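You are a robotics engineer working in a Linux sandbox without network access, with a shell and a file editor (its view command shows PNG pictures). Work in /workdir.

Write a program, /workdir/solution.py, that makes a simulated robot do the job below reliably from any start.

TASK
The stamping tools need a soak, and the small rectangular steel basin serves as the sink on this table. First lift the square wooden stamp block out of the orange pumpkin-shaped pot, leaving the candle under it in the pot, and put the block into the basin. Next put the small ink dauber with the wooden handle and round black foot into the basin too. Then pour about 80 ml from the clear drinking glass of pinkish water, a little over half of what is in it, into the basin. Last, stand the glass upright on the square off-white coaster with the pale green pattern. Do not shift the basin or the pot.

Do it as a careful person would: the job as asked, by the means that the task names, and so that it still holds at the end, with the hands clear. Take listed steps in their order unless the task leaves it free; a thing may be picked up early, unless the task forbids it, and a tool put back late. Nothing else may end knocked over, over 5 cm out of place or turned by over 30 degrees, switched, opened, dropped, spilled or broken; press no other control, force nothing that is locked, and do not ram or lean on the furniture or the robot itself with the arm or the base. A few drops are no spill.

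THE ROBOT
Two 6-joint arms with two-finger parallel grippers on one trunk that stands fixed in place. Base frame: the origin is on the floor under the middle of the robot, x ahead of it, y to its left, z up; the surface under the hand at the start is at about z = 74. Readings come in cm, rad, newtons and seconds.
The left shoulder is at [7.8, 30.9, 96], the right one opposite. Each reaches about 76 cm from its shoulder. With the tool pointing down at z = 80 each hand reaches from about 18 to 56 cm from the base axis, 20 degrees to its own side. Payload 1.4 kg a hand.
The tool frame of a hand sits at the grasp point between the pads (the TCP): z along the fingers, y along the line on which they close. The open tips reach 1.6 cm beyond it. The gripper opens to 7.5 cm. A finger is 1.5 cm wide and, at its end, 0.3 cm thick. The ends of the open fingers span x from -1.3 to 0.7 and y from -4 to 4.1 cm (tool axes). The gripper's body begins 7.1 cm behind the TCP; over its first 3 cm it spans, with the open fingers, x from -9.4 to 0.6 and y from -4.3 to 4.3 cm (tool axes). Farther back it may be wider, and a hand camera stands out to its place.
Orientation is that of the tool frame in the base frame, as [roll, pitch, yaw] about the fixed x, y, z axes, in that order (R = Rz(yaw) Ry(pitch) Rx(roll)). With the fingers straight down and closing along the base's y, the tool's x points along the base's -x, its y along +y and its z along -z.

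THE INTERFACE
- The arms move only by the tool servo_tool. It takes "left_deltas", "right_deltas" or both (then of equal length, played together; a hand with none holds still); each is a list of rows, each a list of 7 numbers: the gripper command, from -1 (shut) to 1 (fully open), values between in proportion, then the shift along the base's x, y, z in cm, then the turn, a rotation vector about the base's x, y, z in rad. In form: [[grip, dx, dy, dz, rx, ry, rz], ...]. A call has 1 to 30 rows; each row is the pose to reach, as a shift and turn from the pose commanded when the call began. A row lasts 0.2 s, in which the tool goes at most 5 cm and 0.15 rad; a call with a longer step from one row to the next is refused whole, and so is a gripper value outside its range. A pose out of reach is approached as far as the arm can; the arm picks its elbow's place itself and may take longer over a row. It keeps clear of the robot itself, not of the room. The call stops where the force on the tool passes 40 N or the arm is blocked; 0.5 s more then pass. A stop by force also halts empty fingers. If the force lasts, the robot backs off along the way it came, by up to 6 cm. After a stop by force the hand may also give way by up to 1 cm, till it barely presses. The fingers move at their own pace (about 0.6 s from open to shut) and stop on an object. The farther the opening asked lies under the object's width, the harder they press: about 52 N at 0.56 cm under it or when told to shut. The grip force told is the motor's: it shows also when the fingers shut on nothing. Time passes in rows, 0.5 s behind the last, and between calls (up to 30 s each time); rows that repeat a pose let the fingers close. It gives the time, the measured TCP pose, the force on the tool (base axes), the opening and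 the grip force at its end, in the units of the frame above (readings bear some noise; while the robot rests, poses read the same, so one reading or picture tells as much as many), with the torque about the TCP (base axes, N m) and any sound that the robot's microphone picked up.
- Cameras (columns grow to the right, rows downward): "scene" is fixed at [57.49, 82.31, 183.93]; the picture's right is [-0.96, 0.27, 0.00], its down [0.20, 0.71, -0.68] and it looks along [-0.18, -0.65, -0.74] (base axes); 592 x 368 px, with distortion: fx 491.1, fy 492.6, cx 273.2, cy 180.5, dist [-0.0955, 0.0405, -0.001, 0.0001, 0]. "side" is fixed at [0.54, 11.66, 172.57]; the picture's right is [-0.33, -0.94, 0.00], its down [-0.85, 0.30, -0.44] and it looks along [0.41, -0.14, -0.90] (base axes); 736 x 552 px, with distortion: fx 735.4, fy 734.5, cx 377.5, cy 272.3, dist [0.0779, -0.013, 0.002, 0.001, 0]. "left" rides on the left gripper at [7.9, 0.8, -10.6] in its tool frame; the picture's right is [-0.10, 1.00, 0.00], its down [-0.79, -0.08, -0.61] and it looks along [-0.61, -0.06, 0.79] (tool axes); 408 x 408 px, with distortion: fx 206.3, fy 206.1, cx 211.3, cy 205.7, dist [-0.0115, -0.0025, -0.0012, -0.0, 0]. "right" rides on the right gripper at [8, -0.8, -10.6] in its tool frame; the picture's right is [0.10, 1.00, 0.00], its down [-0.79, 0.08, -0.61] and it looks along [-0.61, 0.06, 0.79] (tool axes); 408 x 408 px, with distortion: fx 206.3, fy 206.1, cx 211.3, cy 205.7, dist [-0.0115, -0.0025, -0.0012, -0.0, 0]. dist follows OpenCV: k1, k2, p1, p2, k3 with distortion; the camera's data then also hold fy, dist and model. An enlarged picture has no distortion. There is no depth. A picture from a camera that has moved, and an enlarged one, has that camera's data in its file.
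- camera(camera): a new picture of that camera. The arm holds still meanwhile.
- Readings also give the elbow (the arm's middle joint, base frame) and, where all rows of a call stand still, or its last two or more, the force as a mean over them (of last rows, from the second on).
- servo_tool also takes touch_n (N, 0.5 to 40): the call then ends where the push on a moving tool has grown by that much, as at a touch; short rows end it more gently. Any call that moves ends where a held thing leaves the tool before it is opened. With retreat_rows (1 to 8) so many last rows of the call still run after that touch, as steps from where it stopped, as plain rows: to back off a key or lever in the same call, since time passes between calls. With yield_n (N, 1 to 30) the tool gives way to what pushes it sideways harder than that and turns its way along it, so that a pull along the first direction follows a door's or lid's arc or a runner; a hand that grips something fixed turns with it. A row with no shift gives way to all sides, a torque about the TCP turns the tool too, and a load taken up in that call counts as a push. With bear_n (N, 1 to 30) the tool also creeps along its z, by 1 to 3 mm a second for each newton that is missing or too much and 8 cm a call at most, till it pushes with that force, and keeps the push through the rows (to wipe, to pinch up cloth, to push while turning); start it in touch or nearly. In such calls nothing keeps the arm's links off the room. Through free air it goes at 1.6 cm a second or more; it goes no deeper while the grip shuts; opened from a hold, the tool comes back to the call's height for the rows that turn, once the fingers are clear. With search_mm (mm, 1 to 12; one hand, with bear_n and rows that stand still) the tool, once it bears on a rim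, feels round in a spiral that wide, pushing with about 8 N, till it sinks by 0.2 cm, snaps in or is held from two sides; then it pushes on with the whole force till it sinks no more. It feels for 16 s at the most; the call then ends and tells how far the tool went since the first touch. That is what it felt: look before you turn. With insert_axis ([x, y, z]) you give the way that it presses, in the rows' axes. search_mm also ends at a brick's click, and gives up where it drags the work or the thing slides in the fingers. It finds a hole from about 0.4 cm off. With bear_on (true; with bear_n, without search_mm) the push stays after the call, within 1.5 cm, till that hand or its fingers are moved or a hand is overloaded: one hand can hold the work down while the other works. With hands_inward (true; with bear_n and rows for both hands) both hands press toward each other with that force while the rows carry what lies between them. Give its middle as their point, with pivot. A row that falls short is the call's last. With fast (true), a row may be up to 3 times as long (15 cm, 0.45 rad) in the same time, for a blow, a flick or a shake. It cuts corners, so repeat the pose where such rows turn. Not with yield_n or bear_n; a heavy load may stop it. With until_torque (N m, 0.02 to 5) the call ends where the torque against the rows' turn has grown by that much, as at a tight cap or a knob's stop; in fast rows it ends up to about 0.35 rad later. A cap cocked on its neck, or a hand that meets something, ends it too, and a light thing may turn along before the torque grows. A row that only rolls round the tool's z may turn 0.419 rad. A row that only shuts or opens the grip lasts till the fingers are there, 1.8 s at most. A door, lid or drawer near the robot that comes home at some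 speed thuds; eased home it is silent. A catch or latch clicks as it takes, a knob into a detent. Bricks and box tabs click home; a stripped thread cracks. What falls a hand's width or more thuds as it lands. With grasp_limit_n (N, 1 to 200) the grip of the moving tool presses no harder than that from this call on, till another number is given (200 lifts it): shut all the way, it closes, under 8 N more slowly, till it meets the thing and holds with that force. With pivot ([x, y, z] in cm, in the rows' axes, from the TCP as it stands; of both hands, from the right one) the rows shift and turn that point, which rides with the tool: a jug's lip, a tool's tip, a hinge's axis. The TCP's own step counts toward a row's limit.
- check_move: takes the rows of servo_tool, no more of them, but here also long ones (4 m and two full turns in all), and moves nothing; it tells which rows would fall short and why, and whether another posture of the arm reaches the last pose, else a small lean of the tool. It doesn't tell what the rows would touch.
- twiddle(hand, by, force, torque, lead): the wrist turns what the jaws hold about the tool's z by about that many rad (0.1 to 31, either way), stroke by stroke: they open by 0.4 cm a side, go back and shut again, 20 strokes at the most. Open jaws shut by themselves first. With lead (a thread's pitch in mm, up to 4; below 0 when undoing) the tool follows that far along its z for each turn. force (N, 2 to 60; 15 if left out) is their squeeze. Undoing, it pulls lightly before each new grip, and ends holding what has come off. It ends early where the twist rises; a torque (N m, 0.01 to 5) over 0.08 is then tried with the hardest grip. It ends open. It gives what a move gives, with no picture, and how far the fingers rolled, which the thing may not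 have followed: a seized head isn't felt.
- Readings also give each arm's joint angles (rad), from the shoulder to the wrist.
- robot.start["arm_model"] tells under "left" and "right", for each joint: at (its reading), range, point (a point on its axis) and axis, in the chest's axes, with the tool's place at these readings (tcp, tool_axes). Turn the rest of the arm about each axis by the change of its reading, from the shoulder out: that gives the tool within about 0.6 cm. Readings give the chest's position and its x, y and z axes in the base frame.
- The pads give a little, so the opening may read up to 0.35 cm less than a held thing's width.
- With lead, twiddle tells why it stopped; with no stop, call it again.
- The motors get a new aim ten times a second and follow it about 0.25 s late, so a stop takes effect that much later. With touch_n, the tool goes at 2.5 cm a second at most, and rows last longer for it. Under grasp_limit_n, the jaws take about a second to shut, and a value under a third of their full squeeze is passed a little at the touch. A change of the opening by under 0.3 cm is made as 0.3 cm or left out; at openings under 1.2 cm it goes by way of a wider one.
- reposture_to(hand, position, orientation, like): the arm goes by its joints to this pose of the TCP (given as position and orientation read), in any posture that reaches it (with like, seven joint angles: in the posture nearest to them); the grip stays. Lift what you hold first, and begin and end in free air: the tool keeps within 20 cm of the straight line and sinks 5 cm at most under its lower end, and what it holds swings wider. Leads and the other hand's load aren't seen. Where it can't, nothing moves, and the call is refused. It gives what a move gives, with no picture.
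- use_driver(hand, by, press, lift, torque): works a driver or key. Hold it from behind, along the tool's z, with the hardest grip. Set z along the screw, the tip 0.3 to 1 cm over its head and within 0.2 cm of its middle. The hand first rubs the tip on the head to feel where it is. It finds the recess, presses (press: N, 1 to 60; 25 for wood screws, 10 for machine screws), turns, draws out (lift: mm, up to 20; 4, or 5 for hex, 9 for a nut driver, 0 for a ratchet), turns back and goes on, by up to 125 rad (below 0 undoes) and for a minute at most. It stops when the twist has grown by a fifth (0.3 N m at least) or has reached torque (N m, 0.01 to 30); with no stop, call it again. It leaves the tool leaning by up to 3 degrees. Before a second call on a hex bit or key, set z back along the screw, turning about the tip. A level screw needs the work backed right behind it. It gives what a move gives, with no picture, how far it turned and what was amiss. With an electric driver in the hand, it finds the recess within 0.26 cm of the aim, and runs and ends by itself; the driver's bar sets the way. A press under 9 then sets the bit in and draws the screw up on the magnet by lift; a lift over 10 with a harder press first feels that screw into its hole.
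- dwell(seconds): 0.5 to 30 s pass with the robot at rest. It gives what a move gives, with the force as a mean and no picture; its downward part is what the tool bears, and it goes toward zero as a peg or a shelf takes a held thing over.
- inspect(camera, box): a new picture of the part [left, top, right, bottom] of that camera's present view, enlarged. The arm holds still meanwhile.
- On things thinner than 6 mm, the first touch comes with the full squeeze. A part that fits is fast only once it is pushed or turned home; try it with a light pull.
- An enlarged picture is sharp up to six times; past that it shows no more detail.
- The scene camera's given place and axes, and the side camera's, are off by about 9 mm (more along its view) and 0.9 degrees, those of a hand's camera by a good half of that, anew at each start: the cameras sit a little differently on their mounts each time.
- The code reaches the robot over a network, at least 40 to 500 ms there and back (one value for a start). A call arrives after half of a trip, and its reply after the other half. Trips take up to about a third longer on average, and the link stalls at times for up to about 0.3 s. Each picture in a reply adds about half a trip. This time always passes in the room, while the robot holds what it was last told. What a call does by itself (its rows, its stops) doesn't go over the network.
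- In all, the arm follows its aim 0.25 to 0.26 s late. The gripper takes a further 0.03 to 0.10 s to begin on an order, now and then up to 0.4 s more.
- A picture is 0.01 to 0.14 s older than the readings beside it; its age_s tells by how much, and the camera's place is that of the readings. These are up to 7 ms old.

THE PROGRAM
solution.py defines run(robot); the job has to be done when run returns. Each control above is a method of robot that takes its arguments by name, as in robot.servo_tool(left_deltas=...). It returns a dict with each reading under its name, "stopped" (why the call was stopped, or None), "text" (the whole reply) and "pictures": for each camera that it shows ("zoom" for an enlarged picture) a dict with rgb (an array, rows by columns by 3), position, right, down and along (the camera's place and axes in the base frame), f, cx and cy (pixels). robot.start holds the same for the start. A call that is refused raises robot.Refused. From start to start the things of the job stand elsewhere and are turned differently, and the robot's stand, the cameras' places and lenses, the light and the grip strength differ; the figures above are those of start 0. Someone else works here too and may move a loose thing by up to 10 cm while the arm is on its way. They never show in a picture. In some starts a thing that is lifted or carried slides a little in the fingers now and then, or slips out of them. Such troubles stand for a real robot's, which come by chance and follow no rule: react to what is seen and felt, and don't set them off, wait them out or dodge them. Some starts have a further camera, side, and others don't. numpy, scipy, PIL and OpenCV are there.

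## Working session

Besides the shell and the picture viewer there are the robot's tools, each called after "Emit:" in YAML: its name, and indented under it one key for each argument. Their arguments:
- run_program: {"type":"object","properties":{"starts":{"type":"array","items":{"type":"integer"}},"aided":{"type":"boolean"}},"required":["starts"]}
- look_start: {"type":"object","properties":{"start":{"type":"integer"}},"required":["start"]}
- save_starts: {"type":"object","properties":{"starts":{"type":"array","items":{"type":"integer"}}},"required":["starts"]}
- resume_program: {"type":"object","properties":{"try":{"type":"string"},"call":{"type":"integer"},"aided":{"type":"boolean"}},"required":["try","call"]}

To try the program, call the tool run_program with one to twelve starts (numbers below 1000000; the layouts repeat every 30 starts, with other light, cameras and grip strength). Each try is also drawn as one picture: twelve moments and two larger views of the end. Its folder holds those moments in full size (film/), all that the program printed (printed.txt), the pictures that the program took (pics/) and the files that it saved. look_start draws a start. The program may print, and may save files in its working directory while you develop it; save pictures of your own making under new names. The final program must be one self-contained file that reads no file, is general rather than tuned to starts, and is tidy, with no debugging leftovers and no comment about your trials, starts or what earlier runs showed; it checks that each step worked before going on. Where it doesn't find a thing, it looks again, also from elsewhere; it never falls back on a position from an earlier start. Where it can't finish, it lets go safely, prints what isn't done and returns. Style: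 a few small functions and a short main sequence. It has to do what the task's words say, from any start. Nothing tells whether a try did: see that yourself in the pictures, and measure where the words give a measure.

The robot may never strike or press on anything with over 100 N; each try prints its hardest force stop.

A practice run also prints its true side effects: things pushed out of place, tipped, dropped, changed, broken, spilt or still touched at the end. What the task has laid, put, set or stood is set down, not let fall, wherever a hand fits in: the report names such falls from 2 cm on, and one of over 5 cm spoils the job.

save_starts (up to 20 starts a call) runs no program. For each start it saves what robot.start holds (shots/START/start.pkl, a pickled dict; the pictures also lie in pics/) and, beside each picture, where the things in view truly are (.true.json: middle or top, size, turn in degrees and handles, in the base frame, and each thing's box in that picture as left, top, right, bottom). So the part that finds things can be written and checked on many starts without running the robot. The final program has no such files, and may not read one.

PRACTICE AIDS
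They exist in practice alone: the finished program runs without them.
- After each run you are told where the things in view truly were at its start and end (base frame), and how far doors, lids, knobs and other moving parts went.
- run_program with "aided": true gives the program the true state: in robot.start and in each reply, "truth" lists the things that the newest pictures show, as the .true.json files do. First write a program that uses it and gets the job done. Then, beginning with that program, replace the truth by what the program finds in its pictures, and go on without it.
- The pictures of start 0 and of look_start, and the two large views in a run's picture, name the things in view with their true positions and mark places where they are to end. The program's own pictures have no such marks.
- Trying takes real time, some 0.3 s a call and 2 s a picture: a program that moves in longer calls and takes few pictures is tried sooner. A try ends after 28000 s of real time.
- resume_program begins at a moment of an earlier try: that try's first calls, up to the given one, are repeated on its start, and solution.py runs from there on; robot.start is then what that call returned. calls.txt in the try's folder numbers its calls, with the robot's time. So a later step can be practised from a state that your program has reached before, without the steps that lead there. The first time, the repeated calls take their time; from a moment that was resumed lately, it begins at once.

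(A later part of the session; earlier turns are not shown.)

```bash
cd /workdir && ls runs | tail -20; awk '/== close_on glass/{p=1} p' runs/013_start12/log.txt | grep -v -e take -e ' r   ' -e ' r Z' -e held | sed 's/fix\[.*//' | cut -c1-190 | head -110
```

```text
009_start1
009_start2
009_start3
009_start5
009_start6
009_start7
010_start5
011_start5
012_start10
012_start11
012_start12
012_start2
012_start5
012_start7
012_start8
012_start9
013_start10
013_start12
013_start2
013_start5
== close_on glass cpu 47
  88 t141 r  2 ( 57.6 -26.0  86.7 h -70 p 36) -> ( 57.7 -26.0  86.8 h -71 p 36) d[ 0.04 -0.05  0.05] w3.80 F[-7. -2. -1.] 
  89 t142 r  4 ( 57.5 -26.4  84.0 h -70 p 35) -> ( 57.5 -26.5  83.2 h -70 p 34) d[-0.   -0.06 -0.85] w3.80 F[7. 2. 0.] 
  90 t143 r  2 ( 57.5 -26.4  82.2 h -70 p 35) -> ( 57.3 -26.5  81.9 h -70 p 35) d[-0.22 -0.1  -0.35] w3.80 F[12.  4. -0.] 
     92 fit 0.64 moved 0.41 33.8 rim [-1.07  3.99 -0.94] pitch 32.9 roll -1.1 ( 61.4 -25.7  74.0 y 130 t  2) true( 61.2 -25.1  74.0 y-145 t  0)
  93 t145 r  3 ( 57.6 -26.4  84.1 h -70 p 35) -> ( 57.8 -26.4  84.7 h -70 p 35) d[0.17 0.02 0.64] w3.80 F[-12.  -4.  -0.] 
  94 t146 r  3 ( 57.6 -26.4  82.3 h -70 p 35) -> ( 57.9 -26.3  83.0 h -70 p 35) d[0.35 0.14 0.72] w3.80 F[6. 2. 2.] 
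  95 t147 r  2 ( 57.9 -26.3  83.0 h -70 p 35) -> ( 58.0 -26.3  82.9 h -70 p 35) d[ 0.1   0.03 -0.07] w0.44 F[2. 2. 3.] 
  96 t148 r  1 ( 58.0 -26.3  83.8 h -70 p 35) -> ( 58.0 -26.3  83.0 h -70 p 35) d[-0.04 -0.04 -0.85] w0.44 F[-13.  -2.  -3.] 
  97 t149 r  1 ( 58.0 -26.3  83.9 h -70 p 35) -> ( 56.9 -26.4  83.3 h -70 p 35) d[-1.14 -0.1  -0.51] w0.44 F[-13.  -3.  -3.] 
  98 t150 r  1 ( 58.0 -26.3  84.2 h -70 p 35) -> ( 57.8 -26.3  83.5 h -69 p 35) d[-0.23 -0.03 -0.74] w0.44 F[ 7.  1. -3.] 
  99 t150 r  1 ( 58.0 -26.3  84.4 h -70 p 35) -> ( 57.8 -26.3  83.6 h -70 p 35) d[-0.28  0.01 -0.83] w0.44 F[14.  5. -4.] 
  100 t151 r  1 ( 58.0 -26.3  84.5 h -70 p 35) -> ( 58.0 -26.1  84.0 h -70 p 35) d[-0.08  0.18 -0.49] w0.44 F[-3. -1. -5.] 
  101 t152 r  1 ( 58.0 -26.3  84.9 h -70 p 35) -> ( 58.0 -26.2  84.5 h -70 p 35) d[-0.01  0.02 -0.34] w0.44 F[ 2.  2. -6.] 
  102 t153 r  1 ( 58.0 -26.3  85.4 h -70 p 35) -> ( 58.1 -26.2  85.6 h -70 p 35) d[0.07 0.06 0.13] w0.44 F[ 5.  3. -6.] 
     104 fit 0.79 moved 0.49 36.2 rim [-0.33  3.78 -0.  ] pitch 32.9 roll 3.4 ( 61.6 -25.5  76.7 y 128 t  3) true( 61.6 -24.9  76.3 y-148 t  2)
== approach basin cpu 48
  106 t164 r 42 ( 34.9   6.3  99.3 h  31 p 33) -> ( 35.5   4.9 100.5 h  30 p 29) d[ 0.57 -1.38  1.16] w0.40 F[-6. -6. -9.] 
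  107 t165 r  2 ( 34.9   6.3  99.3 h  31 p 33) -> ( 35.0   6.3  98.2 h  31 p 31) d[ 0.12 -0.   -1.1 ] w0.40 F[ 5.  4. -0.] 
  111 t174 r 19 ( 49.8   4.8  91.8 h  31 p 33) -> ( 49.3   4.4  92.4 h  31 p 33) d[-0.48 -0.37  0.54] w0.28 F[-6. -6. -5.] 
     116 fit 0.85 moved 1.46 8.3 rim [0.04 3.74 0.7 ] pitch 25.2 roll 3.9 ( 48.7   8.6  82.9 y-128 t  8) true( 48.4   7.9  82.0 y -46 t  8)
water 138 (1.27)
== tip  cpu 56
  117 t179 r  4 ( 49.6   4.8  93.8 h  30 p 34) -> ( 49.7   5.3  92.6 h  31 p 33) d[ 0.06  0.47 -1.13] w0.24 F[13. 10. -1.] 
  118 t181 r  5 ( 49.1   5.0  94.5 h  29 p 46) -> ( 48.9   5.0  94.1 h  32 p 44) d[-0.15  0.03 -0.41] w0.24 F[ 4.  2. -5.] 
  119 t183 r  6 ( 47.8   5.3  94.4 h  23 p 62) -> ( 48.0   5.5  93.9 h  28 p 62) d[ 0.25  0.21 -0.52] w0.24 F[ 4.  5. -4.] 
  120 t186 r 13 ( 46.3   5.7  93.4 h  15 p 77) -> ( 46.8   6.0  95.3 h  16 p 80) d[0.49 0.32 1.94] w0.24 F[-0. -2. -2.] 
  121 t188 r  9 ( 46.1   5.8  93.1 h  14 p 79) -> ( 46.0   5.7  93.2 h  14 p 80) d[-0.05 -0.07  0.05] w0.24 F[-1. -3. -2.] 
  122 t193 r 22 ( 49.9   4.8  92.6 h  31 p 25) -> ( 49.5   4.7  94.0 h  24 p 27) d[-0.33 -0.02  1.4 ] w0.24 F[ 0. -0. -2.] 
  123 t194 r  3 ( 49.9   4.8  92.6 h  31 p 25) -> ( 49.8   4.5  91.2 h  29 p 23) d[-0.04 -0.25 -1.37] w0.24 F[12.  8. -2.] 
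  124 t195 r  1 ( 49.9   4.8  92.6 h  31 p 25) -> ( 50.0   4.7  92.8 h  31 p 25) d[ 0.13 -0.07  0.21] w0.24 F[13. 10. -0.] 
tilt 63.1 -> 63.8
     127 fit 0.86 moved 0.50 1.9 rim [0.23 3.76 1.14] pitch 24.9 roll 4.7 ( 48.2   8.0  82.6 y-126 t  1) true( 48.2   8.1  82.0 y -46 t  1)
water 86 (0.96)
== tip  cpu 56
  128 t200 r  4 ( 49.6   4.8  94.2 h  31 p 34) -> ( 49.3   4.7  93.8 h  32 p 32) d[-0.25 -0.05 -0.37] w0.24 F[ 7.  6. -1.] 
  129 t201 r  5 ( 48.9   5.0  94.9 h  29 p 45) -> ( 48.7   5.0  94.6 h  32 p 44) d[-0.18  0.04 -0.34] w0.24 F[6. 4. 0.] 
  130 t203 r  8 ( 46.6   5.6  94.2 h  20 p 70) -> ( 47.1   6.0  94.4 h  25 p 71) d[0.46 0.43 0.2 ] w0.24 F[ 2.  2. -3.] 
  131 t206 r 10 ( 45.3   6.0  92.9 h  12 p 83) -> ( 45.7   5.9  94.1 h  12 p 85) d[ 0.42 -0.04  1.23] w0.24 F[ 2.  1. -1.] 
  132 t207 r  3 ( 45.0   6.0  92.6 h  10 p 85) -> ( 44.9   5.9  92.2 h   9 p 86) d[-0.09 -0.14 -0.34] w0.24 F[-0. -2. -1.] 
  133 t210 r  9 ( 44.9   6.0  92.5 h   9 p 86) -> ( 44.9   5.9  92.3 h   9 p 86) d[-0.01 -0.13 -0.23] w0.24 F[-2. -4. -2.] 
  134 t215 r 24 ( 49.9   4.7  93.1 h  31 p 25) -> ( 49.3   4.8  94.6 h  25 p 27) d[-0.61  0.09  1.58] w0.24 F[-3. -2. -4.] 
  135 t216 r  3 ( 49.9   4.7  93.1 h  31 p 25) -> ( 49.9   4.5  92.9 h  29 p 25) d[ 0.03 -0.24 -0.11] w0.24 F[ 7.  5. -1.] 
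tilt 70.0 -> 70.7
     138 fit 0.84 moved 1.08 6.7 rim [0.29 3.73 1.27] pitch 31.7 roll 4.8 ( 47.2   7.3  82.8 y-127 t  8) true( 47.7   7.6  81.7 y -47 t  8)
water 76 (1.30)
== tip  cpu 57
Setback: row 1 steps farther than a row can; nothing moved
== pour  cpu 57
== pick_up glass cpu 57
== approach basin cpu 57
  139 t225 r 21 ( 34.9   5.8 100.9 h  32 p 32) -> ( 34.7   5.8 101.0 h  33 p 32) d[-0.22 -0.    0.09] w0.20 F[-5. -5. -7.] 
  143 t233 r 14 ( 49.8   4.7  93.1 h  32 p 32) -> ( 50.0   4.6  93.6 h  33 p 32) d[ 0.12 -0.14  0.46] w0.20 F[ 1.  2. -0.] 
     148 fit 0.80 moved 0.82 3.7 rim [0.57 3.75 1.89] pitch 32.3 roll 8.3 ( 48.3   7.7  82.8 y-125 t  3) true( 47.6   7.4  81.5 y -43 t  4)
water 73 (1.22)
== tip  cpu 65
  149 t238 r  4 ( 49.5   4.6  94.7 h  33 p 40) -> ( 49.3   4.6  92.9 h  35 p 38) d[-0.22 -0.07 -1.8 ] w0.24 F[ 5.  5. -3.] 
  150 t240 r  5 ( 48.7   4.9  95.4 h  33 p 51) -> ( 48.6   5.0  94.8 h  36 p 50) d[-0.13  0.1  -0.57] w0.24 F[ 6.  5. -2.] 
  151 t242 r  9 ( 45.9   5.6  94.3 h  23 p 76) -> ( 46.6   6.0  95.2 h  29 p 77) d[0.68 0.43 0.93] w0.24 F[ 1.  0. -0.] 
  152 t244 r  3 ( 45.5   5.7  93.9 h  21 p 80) -> ( 45.5   5.6  94.2 h  21 p 81) d[-0.01 -0.08  0.26] w0.24 F[ 0. -2. -1.] 
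  153 t245 r  4 ( 45.2   5.8  93.7 h  20 p 82) -> ( 45.3   5.8  93.8 h  20 p 82) d[0.05 0.03 0.11] w0.24 F[ 0.  0. -1.] 
  154 t247 r  9 ( 45.2   5.8  93.6 h  20 p 82) -> ( 45.1   5.7  93.7 h  20 p 82) d[-0.07 -0.06  0.04] w0.24 F[ 0.  0. -1.] 
  155 t252 r 22 ( 49.9   4.5  93.6 h  33 p 33) -> ( 49.4   4.3  94.1 h  25 p 30) d[-0.55 -0.27  0.54] w0.24 F[-9. -6. -6.] 
  156 t253 r  3 ( 49.9   4.5  93.6 h  33 p 33) -> ( 50.0   4.6  93.3 h  32 p 32) d[ 0.11  0.09 -0.25] w0.20 F[ 8.  5. -0.] 
tilt 63.1 -> 63.5
     159 fit 0.81 moved 0.92 5.8 rim [0.6  3.72 1.87] pitch 38.0 roll 8.6 ( 47.3   7.7  82.8 y-125 t  7) true( 47.1   7.5  81.2 y -44 t  5)
water 77 (1.23)
== tip  cpu 66
Setback: row 1 steps farther than a row can; nothing moved
== pour  cpu 66
== pick_up glass cpu 66
== approach basin cpu 66
  160 t261 r 16 ( 31.7   5.7 101.8 h  25 p 39) -> ( 31.8   5.1 101.7 h  27 p 38) d[ 0.08 -0.64 -0.16] w0.20 F[-2. -2. -4.] 
  164 t270 r 18 ( 51.2   5.6  93.4 h  60 p 39) -> ( 51.4   6.3  94.3 h  58 p 40) d[0.19 0.66 0.88] w0.20 F[ 0.  0. -1.] 
  165 t271 r  2 ( 51.2   5.6  93.4 h  60 p 39) -> ( 51.0   5.2  91.5 h  60 p 37) d[-0.19 -0.39 -1.91] w0.20 F[12.  7. -2.] 
  166 t272 r  1 ( 51.2   5.6  93.4 h  60 p 39) -> ( 51.5   5.6  93.5 h  61 p 39) d[ 0.22 -0.07  0.09] w0.20 F[ 9.  6. -4.] 
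     171 fit 0.79 moved 0.12 0.9 rim [0.66 3.71 1.82] pitch 38.1 roll 8.7 ( 48.5   7.4  81.5 y -96 t  2) true( 47.8   7.5  80.6 y -15 t  5)
water 77 (1.09)
== tip  cpu 74
  172 t278 r  4 ( 51.0   6.0  94.8 h  63 p 41) -> ( 50.8   6.1  94.8 h  64 p 41) d[-0.17  0.16 -0.08] w0.20 F[ 4.  2. -3.] 
  173 t279 r  5 ( 50.1   6.2  95.8 h  62 p 46) -> ( 49.8   6.3  95.4 h  66 p 45) d[-0.31  0.06 -0.35] w0.24 F[ 6.  4. -3.] 
  174 t282 r  9 ( 47.1   7.0  95.2 h  58 p 65) -> ( 47.3   7.4  95.1 h  64 p 65) d[ 0.16  0.44 -0.14] w0.24 F[ 4.  4. -3.] 
  175 t283 r  4 ( 46.5   7.1  94.8 h  56 p 68) -> ( 46.7   7.1  95.9 h  56 p 70) d[ 0.14 -0.03  1.05] w0.24 F[-1. -1. -0.] 
  176 t284 r  3 ( 46.2   7.2  94.6 h  55 p 70) -> ( 46.2   7.3  94.6 h  55 p 71) d[-0.05  0.03  0.05] w0.24 F[-0.  0. -1.] 
  177 t286 r  9 ( 46.2   7.2  94.6 h  55 p 70) -> ( 46.2   7.2  94.6 h  55 p 71) d[-0.01 -0.06  0.01] w0.24 F[ 0. -3. -2.] 
  178 t291 r 22 ( 51.4   5.8  93.5 h  63 p 39) -> ( 51.5   5.8  94.6 h  55 p 32) d[ 0.06 -0.06  1.09] w0.24 F[-13. -10.  -8.] 
  179 t293 r  3 ( 51.4   5.8  93.5 h  63 p 39) -> ( 51.4   5.7  91.7 h  61 p 37) d[-0.03 -0.1  -1.81] w0.20 F[-2.  1. -5.] 
  180 t293 r  1 ( 51.4   5.8  93.5 h  63 p 39) -> ( 51.6   5.9  93.4 h  63 p 39) d[ 0.21  0.07 -0.11] w0.20 F[-4. -2. -6.] 
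tilt 63.1 -> 63.4
     183 fit 0.79 moved 0.26 2.2 rim [0.63 3.76 1.96] pitch 40.3 roll 9.0 ( 48.1   8.1  82.9 y -95 t  2) true( 47.4   8.4  82.4 y -15 t  1)
water 76 (1.02)
== tip  cpu 74
  184 t298 r  4 ( 51.0   5.8  94.9 h  64 p 43) -> ( 50.8   5.6  94.9 h  65 p 43) d[-0.23 -0.2   0.09] w0.20 F[ 9.  5. -1.] 
  185 t299 r  5 ( 50.1   6.1  95.8 h  63 p 48) -> ( 50.0   5.9  95.3 h  66 p 47) d[-0.1  -0.12 -0.48] w0.24 F[ 8.  8. -3.] 
  186 t302 r  9 ( 47.1   6.9  95.3 h  59 p 66) -> ( 47.0   7.0  94.9 h  66 p 65) d[-0.08  0.18 -0.38] w0.24 F[ 3.  1. -3.] 
  187 t304 r  7 ( 46.0   7.2  94.5 h  55 p 72) -> ( 46.4   7.6  95.9 h  54 p 74) d[0.43 0.43 1.46] w0.24 F[ 0.  1. -1.] 
  188 t305 r  3 ( 45.7   7.2  94.2 h  54 p 74) -> ( 45.5   7.2  94.4 h  55 p 74) d[-0.13 -0.08  0.18] w0.24 F[-0.  0. -2.] 
  189 t307 r  9 ( 45.6   7.3  94.1 h  54 p 74) -> ( 45.5   7.0  93.6 h  55 p 74) d[-0.13 -0.24 -0.54] w0.24 F[-2. -2. -2.] 
  190 t312 r 23 ( 51.4   5.7  93.5 h  63 p 41) -> ( 51.5   5.6  94.9 h  55 p 34) d[ 0.06 -0.06  1.39] w0.20 F[-13.  -8.  -7.] 
  191 t313 r  3 ( 51.4   5.7  93.5 h  63 p 41) -> ( 51.5   5.8  92.1 h  62 p 39) d[ 0.04  0.07 -1.41] w0.20 F[ 6.  5. -1.] 
  192 t314 r  1 ( 51.4   5.7  93.5 h  63 p 41) -> ( 51.5   5.8  93.6 h  64 p 42) d[0.09 0.13 0.08] w0.20 F[10.  7. -2.] 
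tilt 67.4 -> 68.0
     195 fit 0.55 moved 3.18 19.7 rim [1.37 3.41 2.88] pitch 59.6 roll 14.2 ( 48.4   6.0  83.3 y -95 t 17) true( 46.4   8.8  74.4 y   3 t  0)
water 56 (0.48)
Setback: the glass slipped out of the fingers
  197 t320 r  7 ( 46.4   2.0  97.7 h  65 p 44) -> ( 46.6   2.2  97.7 h  65 p 44) d[0.16 0.25 0.02] w0.00 F[-8. -3. -2.] 
  198 t322 r  2 ( 46.6   2.2  97.7 h  65 p 44) -> ( 46.6   2.2  97.7 h  65 p 44) d[0.02 0.03 0.01] w7.52 F[-2. -0.  1.] 
== pour  cpu 76
== pick_up glass cpu 76
== approach glass cpu 92
```

```bash
cd /workdir && for r in runs/009_* runs/01[0-3]_*; do echo "$r: $(awk '/== close_on glass/{p=1} p' $r/log.txt | grep -e ' fit ' -e ' w0\.' -e ' w1\.' | sed -E 's/.* fit ([0-9.]+) .*rim \[ *([-0-9.]+) +([-0-9.]+) +([-0-9.]+) *\] pitch ([-0-9.]+) roll ([-0-9.]+).*/[x\2 z\4 p\5 r\6]/; s/.* w([01]\.[0-9]+) F.*/\1/' | uniq | tr '\n' ' ' | cut -c1-420)"; done
```

```text
runs/009_start1: 
runs/009_start2: 
runs/009_start3: 
runs/009_start5: 
runs/009_start6: 
runs/009_start7: 
runs/010_start5: 
runs/011_start5: 
runs/012_start10: 
runs/012_start11: 
runs/012_start12: 
runs/012_start2: 
runs/012_start5: 
runs/012_start7: 
runs/012_start8: 
runs/012_start9: 
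runs/013_start10: [x-0.92 z-0.52 p26.5 r-0.5] 0.53 [x-0.76 z-0.7 p25.6 r-0.5] 0.53 [x-0.71 z-0.73 p25.3 r-0.8] 0.53 [x-0.7 z-0.79 p24.6 r-0.7] 0.53 [x-0.78 z-0.67 p25.1 r-0.1] 0.53 [x-0.8 z-0.65 p25.2 r-0.2] 0.53 [x-0.76 z-0.7 p24.9 r-0.6] 0.53 [x-0.75 z-0.72 p24.8 r-1.0] 0.53 
runs/013_start12: [x-1.07 z-0.94 p32.9 r-1.1] 0.44 [x-0.33 z-0. p32.9 r3.4] 0.40 0.28 [x0.04 z0.7 p25.2 r3.9] 0.24 [x0.23 z1.14 p24.9 r4.7] 0.24 [x0.29 z1.27 p31.7 r4.8] 0.20 [x0.57 z1.89 p32.3 r8.3] 0.24 0.20 [x0.6 z1.87 p38.0 r8.6] 0.20 [x0.66 z1.82 p38.1 r8.7] 0.20 0.24 0.20 [x0.63 z1.96 p40.3 r9.0] 0.20 0.24 0.20 [x1.37 z2.88 p59.6 r14.2] 0.00 [x-1.43 z-0.25 p21.7 r-1.0] 0.56 0.52 0.44 [x-0.3 z0. p24.2 r1.0] 0.40 0.36 [x-0.22 z0.3
runs/013_start2: [x-0.69 z-0.84 p52.9 r-1.3] 0.74 0.71 [x-0.29 z-0.95 p51.0 r-1.4] 0.68 [x-0.23 z-0.9 p48.6 r-3.4] 0.68 0.62 [x-0.33 z-0.26 p46.2 r-3.7] 0.59 [x-0.34 z-0.25 p46.0 r-3.5] 0.56 [x-0.4 z-0.04 p42.9 r-3.3] 0.56 
runs/013_start5: [x-0.99 z0.03 p40.9 r-2.0] 0.57 0.54 [x-0.39 z-0.12 p38.3 r2.8] 0.54 [x-0.46 z-0.02 p39.1 r3.1] 0.54 [x-0.44 z-0.03 p38.8 r3.0] 0.54 [x-0.46 z-0. p38.8 r3.0] 0.54 [x-0.44 z0.03 p38.5 r4.1] 0.54 awk: fatal: cannot open file `runs/009_start1/log.txt' for reading: No such file or directory
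awk: fatal: cannot open file `runs/009_start2/log.txt' for reading: No such file or directory
awk: fatal: cannot open file `runs/009_start3/log.txt' for reading: No such file or directory
awk: fatal: cannot open file `runs/009_start5/log.txt' for reading: No such file or directory
awk: fatal: cannot open file `runs/009_start6/log.txt' for reading: No such file or directory
awk: fatal: cannot open file `runs/009_start7/log.txt' for reading: No such file or directory
```

```bash
cd /workdir && ls runs/013_start12 runs/012_start12; sed -n '93,97p' runs/013_start12/calls.txt | cut -c1-250; awk '/== close_on glass/{c++} c>=2' runs/013_start12/log.txt | grep -v -e take -e ' r   ' -e ' r Z' -e held | sed 's/fix\[.*//' | cut -c1-170 | head -60
```

```text
runs/012_start12:
calls.txt
film
film.png
log.pkl
log.txt
pics
printed.txt
solution.py

runs/013_start12:
calls.txt
film
film.png
log.pkl
log.txt
pics
printed.txt
solution.py
93 144.9 s servo_tool
94 146.1 s servo_tool
95 147.3 s servo_tool
96 148.2 s servo_tool
97 149.0 s servo_tool
== close_on glass cpu 96
  205 t347 r  2 ( 47.3   5.3  86.7 h  40 p 26) -> ( 47.5   5.5  86.6 h  41 p 26) d[ 0.16  0.19 -0.11] w3.80 F[-4. -2. -0.] 
  206 t348 r  3 ( 48.4   5.6  84.6 h  40 p 25) -> ( 48.4   5.7  84.7 h  40 p 25) d[-0.02  0.15  0.1 ] w3.80 F[-7. -5.  0.] 
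  207 t349 r  3 ( 48.4   5.6  82.8 h  40 p 25) -> ( 48.3   5.6  82.8 h  40 p 25) d[-0.05  0.05  0.04] w3.80 F[2. 2. 2.] 
     209 fit 0.69 moved 1.30 25.9 rim [-1.43  3.66 -0.25] pitch 21.7 roll -1.0 ( 47.2   9.7  74.5 y-120 t  4) true( 46.4   8.8  74.4 y   3 t  0)
  210 t351 r  2 ( 48.0   5.3  82.9 h  40 p 27) -> ( 48.1   5.2  82.8 h  40 p 27) d[ 0.13 -0.02 -0.03] w0.56 F[1. 1. 1.] 
  211 t352 r  1 ( 48.1   5.2  83.7 h  40 p 27) -> ( 48.1   5.2  82.9 h  40 p 27) d[-0.03 -0.02 -0.85] w0.56 F[-2. -3. -3.] 
  212 t353 r  1 ( 48.1   5.2  83.8 h  40 p 27) -> ( 48.1   5.0  83.5 h  40 p 27) d[ 0.01 -0.22 -0.27] w0.52 F[-4. -2. -4.] 
  213 t354 r  1 ( 48.1   5.2  84.4 h  40 p 27) -> ( 48.1   5.0  83.9 h  40 p 27) d[ 0.01 -0.29 -0.51] w0.52 F[-2. -1. -5.] 
  214 t354 r  1 ( 48.1   5.2  84.8 h  40 p 27) -> ( 48.0   5.1  84.6 h  40 p 27) d[-0.13 -0.15 -0.2 ] w0.44 F[ 5.  5. -2.] 
  215 t355 r  1 ( 48.1   5.2  85.5 h  40 p 27) -> ( 47.9   5.0  84.7 h  40 p 27) d[-0.19 -0.2  -0.78] w0.44 F[ 3.  3. -4.] 
  216 t356 r  1 ( 48.1   5.2  85.6 h  40 p 27) -> ( 47.9   5.0  85.3 h  40 p 27) d[-0.23 -0.23 -0.38] w0.44 F[-1. -1. -5.] 
  217 t357 r  1 ( 48.1   5.2  86.2 h  40 p 27) -> ( 47.9   5.2  85.9 h  40 p 27) d[-0.23 -0.09 -0.23] w0.44 F[ 5.  3. -4.] 
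     219 fit 0.73 moved 0.94 26.0 rim [-0.3   3.61  0.  ] pitch 24.2 roll 1.0 ( 46.1   8.3  76.9 y-120 t  3) true( 46.3   8.5  76.2 y   6 t  1)
== approach basin cpu 97
  220 t364 r 27 ( 38.3   5.4  97.7 h  42 p 24) -> ( 38.8   5.9  99.5 h  42 p 26) d[0.47 0.45 1.82] w0.40 F[-7. -6. -7.] 
  221 t365 r  1 ( 38.3   5.4  97.7 h  42 p 24) -> ( 38.5   5.6  97.3 h  42 p 24) d[ 0.22  0.19 -0.35] w0.36 F[6. 6. 1.] 
  226 t377 r 31 ( 48.4   3.5  90.5 h   7 p 24) -> ( 47.7   3.2  90.2 h   8 p 27) d[-0.77 -0.24 -0.29] w0.36 F[-10.  -8.  -6.] 
     231 fit 0.78 moved 0.44 2.2 rim [-0.22  3.63  0.33] pitch 22.7 roll 1.7 ( 47.9   7.1  81.0 y-151 t  3) true( 47.8   7.3  80.5 y -21 t  3)
water 71 (0.99)
== tip  cpu 105
  232 t383 r  4 ( 48.3   3.5  91.6 h   7 p 34) -> ( 48.3   3.4  90.3 h   8 p 32) d[-0.03 -0.12 -1.31] w0.36 F[12. 10. -1.] 
  233 t384 r  5 ( 47.9   3.6  92.1 h   6 p 47) -> ( 47.7   3.5  91.8 h   8 p 47) d[-0.14 -0.05 -0.3 ] w0.36 F[ 4.  4. -2.] 
  234 t387 r  9 ( 46.1   4.1  90.8 h  -1 p 78) -> ( 46.7   4.4  92.2 h   3 p 79) d[0.56 0.37 1.45] w0.36 F[ 2.  1. -1.] 
  235 t388 r  2 ( 45.8   4.1  90.4 h  -2 p 81) -> ( 45.8   4.0  90.0 h  -2 p 82) d[-0.06 -0.12 -0.41] w0.36 F[-1.  0. -2.] 
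  236 t389 r  4 ( 45.6   4.2  90.2 h  -3 p 84) -> ( 45.9   4.2  90.6 h  -3 p 84) d[0.26 0.04 0.43] w0.36 F[-0.  0. -2.] 
  237 t391 r  9 ( 45.6   4.2  90.2 h  -3 p 84) -> ( 45.5   4.2  90.1 h  -3 p 84) d[-0.09 -0.02 -0.06] w0.36 F[-1. -1. -2.] 
  238 t396 r 22 ( 48.4   3.5  90.8 h   7 p 23) -> ( 48.0   3.4  91.5 h   4 p 27) d[-0.47 -0.01  0.69] w0.36 F[-2. -1. -3.] 
  239 t397 r  2 ( 48.4   3.5  90.8 h   7 p 23) -> ( 48.3   3.3  90.4 h   6 p 22) d[-0.1  -0.14 -0.43] w0.36 F[-2. -2. -3.] 
tilt 63.1 -> 63.4
     242 fit 0.79 moved 0.06 1.0 rim [-0.19  3.68  0.3 ] pitch 22.5 roll 2.0 ( 48.2   6.8  81.0 y-152 t  1) true( 48.2   7.0  80.4 y -22 t  3)
water 68 (0.86)
== tip  cpu 106
  243 t402 r  4 ( 48.2   3.5  91.6 h   6 p 34) -> ( 48.0   3.2  90.5 h   7 p 32) d[-0.29 -0.22 -1.11] w0.36 F[11. 10. -1.] 
  244 t403 r  5 ( 47.8   3.6  92.0 h   5 p 47) -> ( 47.8   3.7  91.9 h   7 p 47) d[-0.02  0.11 -0.09] w0.36 F[ 6.  5. -3.] 
  245 t406 r 10 ( 46.1   4.0  90.6 h  -1 p 78) -> ( 46.8   4.4  91.8 h   2 p 81) d[0.72 0.33 1.16] w0.36 F[1. 0. 0.] 
  246 t407 r  3 ( 45.7   4.1  90.1 h  -3 p 84) -> ( 45.8   4.2  90.4 h  -3 p 85) d[0.15 0.02 0.32] w0.36 F[ 1.  0. -0.] 
  247 t408 r  4 ( 45.5   4.2  89.8 h  -4 p 86) -> ( 45.5   4.1  89.8 h  -4 p 86) d[ 0.04 -0.05  0.01] w0.36 F[ 0.  1. -1.] 
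  248 t410 r  9 ( 45.5   4.2  89.8 h  -4 p 86) -> ( 45.4   4.2  89.8 h  -4 p 86) d[-0.03 -0.   -0.02] w0.36 F[ 0.  1. -0.] 
  249 t416 r 22 ( 48.4   3.4  90.7 h   6 p 23) -> ( 47.7   3.3  91.3 h   3 p 25) d[-0.64 -0.12  0.52] w0.32 F[-4. -4. -2.] 
  250 t416 r  2 ( 48.4   3.4  90.7 h   6 p 23) -> ( 48.4   3.3  89.7 h   6 p 21) d[ 0.03 -0.17 -0.99] w0.32 F[ 9.  8. -1.] 
  251 t417 r  1 ( 48.4   3.4  90.7 h   6 p 23) -> ( 48.4   3.5  90.7 h   6 p 22) d[ 0.02  0.06 -0.05] w0.32 F[11.  8. -2.] 
tilt 65.7 -> 65.8
     254 fit 0.78 moved 0.20 0.7 rim [-0.15  3.61  0.37] pitch 23.2 roll 2.0 ( 48.1   7.0  81.2 y-152 t  1) true( 48.3   7.1  80.6 y -21 t  3)
water 63 (0.89)
== tip  cpu 107
  255 t422 r  4 ( 48.2   3.5  91.7 h   6 p 34) -> ( 48.0   3.3  91.2 h   8 p 33) d[-0.29 -0.25 -0.48] w0.32 F[11. 10. -2.] 
  256 t423 r  5 ( 47.8   3.6  92.1 h   5 p 48) -> ( 47.7   3.7  91.8 h   7 p 47) d[-0.13  0.06 -0.3 ] w0.32 F[ 3.  4. -5.] 
  257 t426 r 10 ( 45.9   4.1  90.6 h  -2 p 80) -> ( 46.7   4.6  91.9 h   2 p 82) d[0.77 0.48 1.26] w0.32 F[ 2.  0. -2.] 
  258 t427 r  4 ( 45.5   4.2  90.0 h  -4 p 86) -> ( 45.6   4.2  90.2 h  -4 p 87) d[ 0.09 -0.07  0.2 ] w0.32 F[ 1. -0. -1.] 
  259 t428 r  4 ( 45.3   4.3  89.7 h  -5 p 88) -> ( 45.3   4.2  89.8 h  -5 p 89) d[-0.01 -0.05  0.11] w0.32 F[ 0.  0. -1.] 
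  260 t431 r  9 ( 45.3   4.3  89.7 h  -5 p 89) -> ( 45.2   4.3  89.7 h  -5 p 89) d[-0.02 -0.03  0.05] w0.32 F[ 0. -0. -1.] 
  261 t436 r 23 ( 48.4   3.5  90.8 h   6 p 23) -> ( 47.9   3.5  91.3 h   3 p 26) d[-0.49  0.03  0.5 ] w0.32 F[-2. -0. -2.] 
  262 t437 r  2 ( 48.4   3.5  90.8 h   6 p 23) -> ( 48.3   3.3  90.0 h   5 p 22) d[-0.04 -0.15 -0.85] w0.32 F[-6. -3. -5.] 
  263 t438 r  1 ( 48.4   3.5  90.8 h   6 p 23) -> ( 48.3   3.3  90.3 h   6 p 23) d[-0.05 -0.14 -0.56] w0.32 F[10. 11. -1.] 
tilt 67.1 -> 67.4
     266 fit 0.78 moved 0.05 0.6 rim [-0.12  3.66  0.32] pitch 22.7 roll 2.3 ( 48.1   6.9  80.9 y-152 t  0) true( 48.2   7.1  80.3 y -21 t  3)
water 57 (0.96)
== onto_coaster  cpu 108
== pick_up glass cpu 108
```

```bash
cd /workdir && for r in runs/012_*; do echo "$r: $(awk '/== pour/{p=1} p' $r/log.txt | grep -e ' fit ' -e ' w0\.' -e ' w1\.' -e '^== [ts]' | sed -E 's/.* fit ([0-9.]+) .*rim \[ *([-0-9.]+) +([-0-9.]+) +([-0-9.]+) *\] pitch ([-0-9.]+) roll ([-0-9.]+).*/[x\2 z\4 p\5]/; s/.* w([01]\.[0-9]+) F.*/\1/; s/== (.).*/\1/' | uniq | tr '\n' ' ' | cut -c1-330)"; done; for r in runs/01[23]_*; do echo "$r: $(awk '/== pour/{exit} 1' $r/log.txt | grep -E ' w[234]\.[0-9]+ F' | sed -E 's/.* w([0-9]\.[0-9]+) F.*/\1/' | uniq | tr '\n' ' ')"; done
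```

```text
runs/012_start10: 
runs/012_start11: 0.82 0.81 s 0.81 
runs/012_start12: 
runs/012_start2: 
runs/012_start5: 0.57 0.54 s 0.54 
runs/012_start7: 0.43 0.40 s 0.40 
runs/012_start8: 0.57 s 0.57 
runs/012_start9: 0.54 s 0.54 
runs/012_start10: 3.95 3.92 4.93 4.79 
runs/012_start11: 3.93 4.93 4.80 2.25 2.27 3.27 3.60 
runs/012_start12: 3.96 3.92 4.92 4.80 2.24 3.24 3.60 
runs/012_start2: 3.94 3.88 4.90 4.80 2.26 3.25 3.56 
runs/012_start5: 3.94 4.94 4.81 2.27 3.27 3.59 
runs/012_start7: 3.93 4.94 4.80 2.26 3.25 3.60 
runs/012_start8: 3.95 4.98 4.75 2.24 3.27 3.61 
runs/012_start9: 3.94 4.93 4.80 2.24 3.23 3.58 
runs/013_start10: 3.89 4.90 4.79 2.21 2.18 3.19 
runs/013_start12: 3.92 4.92 4.80 2.20 3.20 
runs/013_start2: 3.91 4.90 4.80 2.20 3.19 
runs/013_start5: 3.94 4.94 4.81 2.24 3.24 
```

```bash
cd /workdir && awk '/== close_on glass/{p=1} p' runs/013_start2/log.txt | grep -v -e take -e ' r   ' -e ' r Z' -e ' l   ' -e ' l Z' -e held | sed 's/F\[.*fix/ /' | cut -c1-175 | head -62
```

```text
== close_on glass cpu 58
  106 t214 r  2 ( 66.6 -20.3  87.0 h  20 p 55) -> ( 66.7 -20.4  87.0 h  20 p 55) d[ 0.11 -0.06 -0.01] w3.81  [ 0.1 -0.6 -0.2 -0.1  0.4  4.2] {'grasp_limit_n': 200}
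  107 t216 r  3 ( 66.8 -20.4  84.3 h  20 p 55) -> ( 67.0 -20.5  84.9 h  20 p 56) d[ 0.29 -0.07  0.55] w3.81  [ 0.1 -0.6 -0.2 -0.1  0.4  4.2] 
  108 t217 r  3 ( 66.8 -20.4  82.5 h  20 p 55) -> ( 66.7 -20.5  82.3 h  20 p 55) d[-0.05 -0.13 -0.26] w3.81  [ 0.1 -0.6 -0.2 -0.1  0.4  4.2] 
     110 fit 0.61 moved 0.39 22.9 rim [-0.69 -3.34 -0.84] pitch 52.9 roll -1.3 ( 67.8 -23.5  74.1 y-170 t  2) true( 67.5 -23.8  74.0 y  46 t  0)
  111 t220 r  3 ( 66.7 -20.4  84.3 h  20 p 55) -> ( 66.3 -20.5  82.2 h  20 p 53) d[-0.36 -0.08 -2.11] w3.81  [ 0.3 -0.7 -0.2 -0.   0.5  4.3] 
  112 t222 r  3 ( 66.7 -20.4  84.3 h  20 p 55) -> ( 66.6 -20.5  84.3 h  20 p 55) d[-0.06 -0.1  -0.08] w3.81  [ 0.3 -0.7 -0.2 -0.   0.5  4.3] 
  113 t223 r  2 ( 66.7 -20.4  82.5 h  20 p 55) -> ( 67.2 -20.2  84.8 h  20 p 57) d[0.54 0.17 2.29] w3.81  [ 0.3 -0.7 -0.2 -0.   0.5  4.3] 
  114 t225 r  3 ( 66.7 -20.4  82.5 h  20 p 55) -> ( 66.7 -20.3  82.4 h  20 p 55) d[-0.05  0.05 -0.1 ] w3.81  [ 0.3 -0.7 -0.2 -0.   0.5  4.3] 
  115 t226 r  2 ( 66.7 -20.3  82.4 h  20 p 55) -> ( 66.8 -20.4  82.5 h  20 p 55) d[ 0.13 -0.09  0.03] w0.74  [ 0.3 -0.7 -0.2 -0.   0.5  4.3] {'grasp_limit_n': 200}
  116 t228 r  1 ( 66.8 -20.4  83.4 h  20 p 55) -> ( 66.8 -20.4  82.6 h  20 p 55) d[-0.02  0.01 -0.82] w0.74  [ 0.3 -0.7 -0.2 -0.   0.5  4.3] 
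  117 t229 r  1 ( 66.8 -20.4  83.5 h  20 p 55) -> ( 66.6 -20.4  82.7 h  20 p 55) d[-0.15  0.02 -0.78] w0.74  [ 0.3 -0.7 -0.2 -0.   0.5  4.3] 
  118 t230 r  1 ( 66.8 -20.4  83.6 h  20 p 55) -> ( 66.4 -20.5  82.7 h  20 p 54) d[-0.4  -0.03 -0.86] w0.74  [ 0.3 -0.7 -0.2 -0.   0.5  4.3] 
  119 t231 r  1 ( 66.8 -20.4  83.6 h  20 p 55) -> ( 66.4 -20.6  82.8 h  20 p 54) d[-0.38 -0.15 -0.83] w0.71  [ 0.3 -0.7 -0.2 -0.   0.5  4.3] 
  120 t232 r  1 ( 66.8 -20.4  83.7 h  20 p 55) -> ( 66.4 -20.4  82.9 h  20 p 54) d[-0.39 -0.01 -0.82] w0.71  [ 0.3 -0.7 -0.2 -0.   0.5  4.3] 
  121 t233 r  1 ( 66.8 -20.4  83.8 h  20 p 55) -> ( 66.3 -20.5  82.9 h  20 p 54) d[-0.45 -0.02 -0.85] w0.71  [ 0.3 -0.7 -0.2 -0.   0.5  4.3] 
  122 t234 r  1 ( 66.8 -20.4  83.8 h  20 p 55) -> ( 66.3 -20.4  83.0 h  20 p 54) d[-0.52  0.   -0.81] w0.71  [ 0.3 -0.7 -0.2 -0.   0.5  4.3] 
  123 t235 r  1 ( 66.8 -20.4  83.9 h  20 p 55) -> ( 66.4 -20.4  83.5 h  20 p 54) d[-0.4   0.04 -0.44] w0.71  [ 0.3 -0.7 -0.2 -0.   0.5  4.3] 
  124 t236 r  1 ( 66.8 -20.4  84.4 h  20 p 55) -> ( 66.8 -20.5  84.1 h  20 p 55) d[ 0.04 -0.06 -0.25] w0.71  [ 0.3 -0.7 -0.2 -0.   0.5  4.3] 
  125 t237 r  1 ( 66.8 -20.4  85.0 h  20 p 55) -> ( 67.0 -20.4  85.2 h  20 p 56) d[0.17 0.   0.15] w0.71  [ 0.3 -0.7 -0.2 -0.   0.5  4.3] 
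     127 fit 0.79 moved 0.52 22.8 rim [-0.29 -3.33 -0.95] pitch 51.0 roll -1.4 ( 68.1 -23.4  76.8 y-171 t  5) true( 67.5 -23.5  76.2 y  45 t  1)
== approach basin cpu 59
  128 t245 r 21 ( 54.0  -7.2  96.0 h  23 p 40) -> ( 54.7  -7.0  99.0 h  23 p 44) d[0.76 0.14 3.04] w0.68  [ 0.3 -0.7 -0.2 -0.   0.5  4.3] 
  129 t246 r  2 ( 54.0  -7.2  96.0 h  23 p 40) -> ( 54.1  -7.2  96.7 h  23 p 41) d[ 0.14 -0.05  0.68] w0.68  [ 0.3 -0.7 -0.2 -0.   0.5  4.3] 
  133 t257 r 19 ( 58.9   4.6  91.3 h  22 p 51) -> ( 58.7   4.1  89.9 h  22 p 49) d[-0.17 -0.54 -1.37] w0.68  [-0.  -1.6 -0.4  0.2  1.2  4.8] 
  134 t258 r  1 ( 58.9   4.6  91.3 h  22 p 51) -> ( 58.9   4.6  90.5 h  22 p 51) d[ 0.08 -0.08 -0.77] w0.68  [-0.  -1.6 -0.4  0.2  1.2  4.8] 
     139 fit 0.81 moved 0.37 3.4 rim [-0.23 -3.61 -0.9 ] pitch 48.6 roll -3.4 ( 59.9   1.5  82.2 y-168 t  3) true( 60.2   2.2  81.4 y  49 t  2)
water 143 (0.98)
== tip  cpu 66
  140 t266 r  4 ( 58.7   4.9  92.6 h  22 p 51) -> ( 58.5   5.1  90.9 h  20 p 48) d[-0.24  0.13 -1.73] w0.68  [-0.  -1.6 -0.4  0.2  1.2  4.8] 
  141 t267 r  5 ( 58.8   4.5  93.7 h  23 p 57) -> ( 59.1   4.6  93.8 h  20 p 55) d[0.28 0.02 0.19] w0.68  [-0.  -1.6 -0.4  0.2  1.2  4.8] 
  142 t270 r  6 ( 59.0   3.5  94.1 h  25 p 66) -> ( 59.3   3.5  93.8 h  21 p 64) d[ 0.25 -0.01 -0.34] w0.68  [-0.  -1.6 -0.4  0.2  1.2  4.8] 
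  143 t273 r 13 ( 59.3   2.1  93.6 h  30 p 75) -> ( 59.7   2.4  95.2 h  27 p 76) d[0.35 0.32 1.64] w0.68  [-0.  -1.6 -0.4  0.2  1.2  4.8] 
  144 t275 r  4 ( 59.4   1.8  93.4 h  31 p 77) -> ( 59.5   1.8  94.1 h  32 p 78) d[0.07 0.02 0.7 ] w0.68  [-0.  -1.6 -0.4  0.2  1.2  4.8] 
  145 t278 r  9 ( 59.4   1.7  93.4 h  31 p 77) -> ( 59.5   1.8  93.5 h  31 p 78) d[0.08 0.03 0.06] w0.68  [-0.  -1.6 -0.4  0.2  1.2  4.8] 
  146 t283 r 21 ( 58.7   4.9  91.2 h  22 p 49) -> ( 58.1   4.4  91.7 h  31 p 50) d[-0.68 -0.5   0.51] w0.62  [-0.  -1.6 -0.4  0.2  1.2  4.8] 
  147 t284 r  2 ( 58.7   4.9  91.2 h  22 p 49) -> ( 58.8   5.1  91.3 h  23 p 49) d[0.08 0.16 0.06] w0.62  [-0.  -1.6 -0.4  0.2  1.2  4.8] 
tilt 62.0 -> 62.8
     150 fit 0.81 moved 1.00 2.9 rim [-0.33 -3.69 -0.26] pitch 46.2 roll -3.7 ( 60.7   1.8  82.8 y-168 t  3) true( 60.7   2.5  82.0 y  53 t  4)
water 97 (1.05)
== tip  cpu 67
  151 t290 r  4 ( 58.1   4.7  92.9 h  23 p 49) -> ( 58.0   4.8  91.1 h  21 p 46) d[-0.17  0.07 -1.79] w0.59  [-0.  -1.6 -0.4  0.2  1.2  4.8] 
  152 t292 r  5 ( 58.2   4.3  93.9 h  24 p 55) -> ( 58.3   4.3  93.6 h  21 p 53) d[ 0.08  0.06 -0.29] w0.59  [-0.  -1.6 -0.4  0.2  1.2  4.8] 
  153 t294 r  8 ( 58.6   2.4  94.1 h  28 p 69) -> ( 59.1   2.4  94.0 h  22 p 67) d[ 0.44 -0.   -0.14] w0.59  [-0.  -1.6 -0.4  0.2  1.2  4.8] 
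  154 t298 r 13 ( 59.0   0.8  93.1 h  36 p 80) -> ( 59.3   1.2  95.1 h  36 p 81) d[0.33 0.36 1.96] w0.59  [-0.  -1.6 -0.4  0.2  1.2  4.8] 
  155 t300 r  3 ( 59.0   0.5  92.9 h  38 p 82) -> ( 59.0   0.4  93.0 h  38 p 82) d[-0.03 -0.07  0.07] w0.59  [-0.  -1.6 -0.4  0.2  1.2  4.8] 
  156 t302 r  9 ( 59.0   0.5  92.9 h  38 p 82) -> ( 59.0   0.4  92.9 h  37 p 82) d[-0.04 -0.03  0.01] w0.59  [-0.  -1.6 -0.4  0.2  1.2  4.8] 
  157 t308 r 24 ( 58.1   4.7  91.5 h  23 p 46) -> ( 57.5   4.4  92.1 h  32 p 47) d[-0.59 -0.35  0.56] w0.59  [-0.  -1.6 -0.4  0.2  1.2  4.8] 
  158 t310 r  3 ( 58.1   4.7  91.5 h  23 p 46) -> ( 58.3   4.9  91.6 h  24 p 47) d[0.17 0.12 0.13] w0.59  [-0.  -1.6 -0.4  0.2  1.2  4.8] 
tilt 70.0 -> 70.3
     161 fit 0.80 moved 0.04 0.3 rim [-0.34 -3.68 -0.25] pitch 46.0 roll -3.5 ( 60.0   1.5  83.2 y-167 t  1) true( 60.1   2.4  82.4 y  54 t  4)
water 60 (1.07)
== onto_coaster  cpu 68
== pick_up glass cpu 68
== approach coaster cpu 68
  163 t323 r 34 ( 48.4 -26.0  85.7 h  21 p 35) -> ( 47.5 -25.8  86.2 h  21 p 35) d[-0.95  0.21  0.48] w0.56  [-0.  -1.6 -0.4  0.2  1.2  4.8] 
  166 t328 r  6 ( 48.0 -16.6  87.1 h  21 p 46) -> ( 48.6 -16.6  87.3 h  21 p 46) d[ 0.58 -0.02  0.2 ] w0.56  [ 0.3 -0.6 -0.3  0.4  1.1  3.6] 
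== set_down  cpu 72
     170 fit 0.73 moved 0.69 3.2 rim [-0.4  -3.75 -0.04] pitch 42.9 roll -3.3 ( 50.4 -20.0  78.5 y-170 t  3) true( 49.9 -19.8  78.5 y  53 t  3)
  171 t334 r  2 ( 47.7 -16.6  86.2 h  21 p 43) -> ( 47.9 -16.8  86.5 h  21 p 44) d[ 0.17 -0.19  0.22] w0.56  [ 0.3 -0.6 -0.5  0.   1.4  3.5] 
  172 t335 r  3 ( 47.7 -16.6  84.5 h  21 p 43) -> ( 47.5 -16.6  84.5 h  21 p 42) d[-0.28 -0.01 -0.07] w0.56  [ 0.3 -0.6 -0.5  0.   1.4  3.5] 
  173 t336 r  1 ( 47.7 -16.6  83.9 h  21 p 43) -> ( 47.8 -16.5  83.9 h  21 p 43) d[0.07 0.1  0.01] w0.56  [ 0.3 -0.6 -0.5  0.   1.4  3.5] 
```

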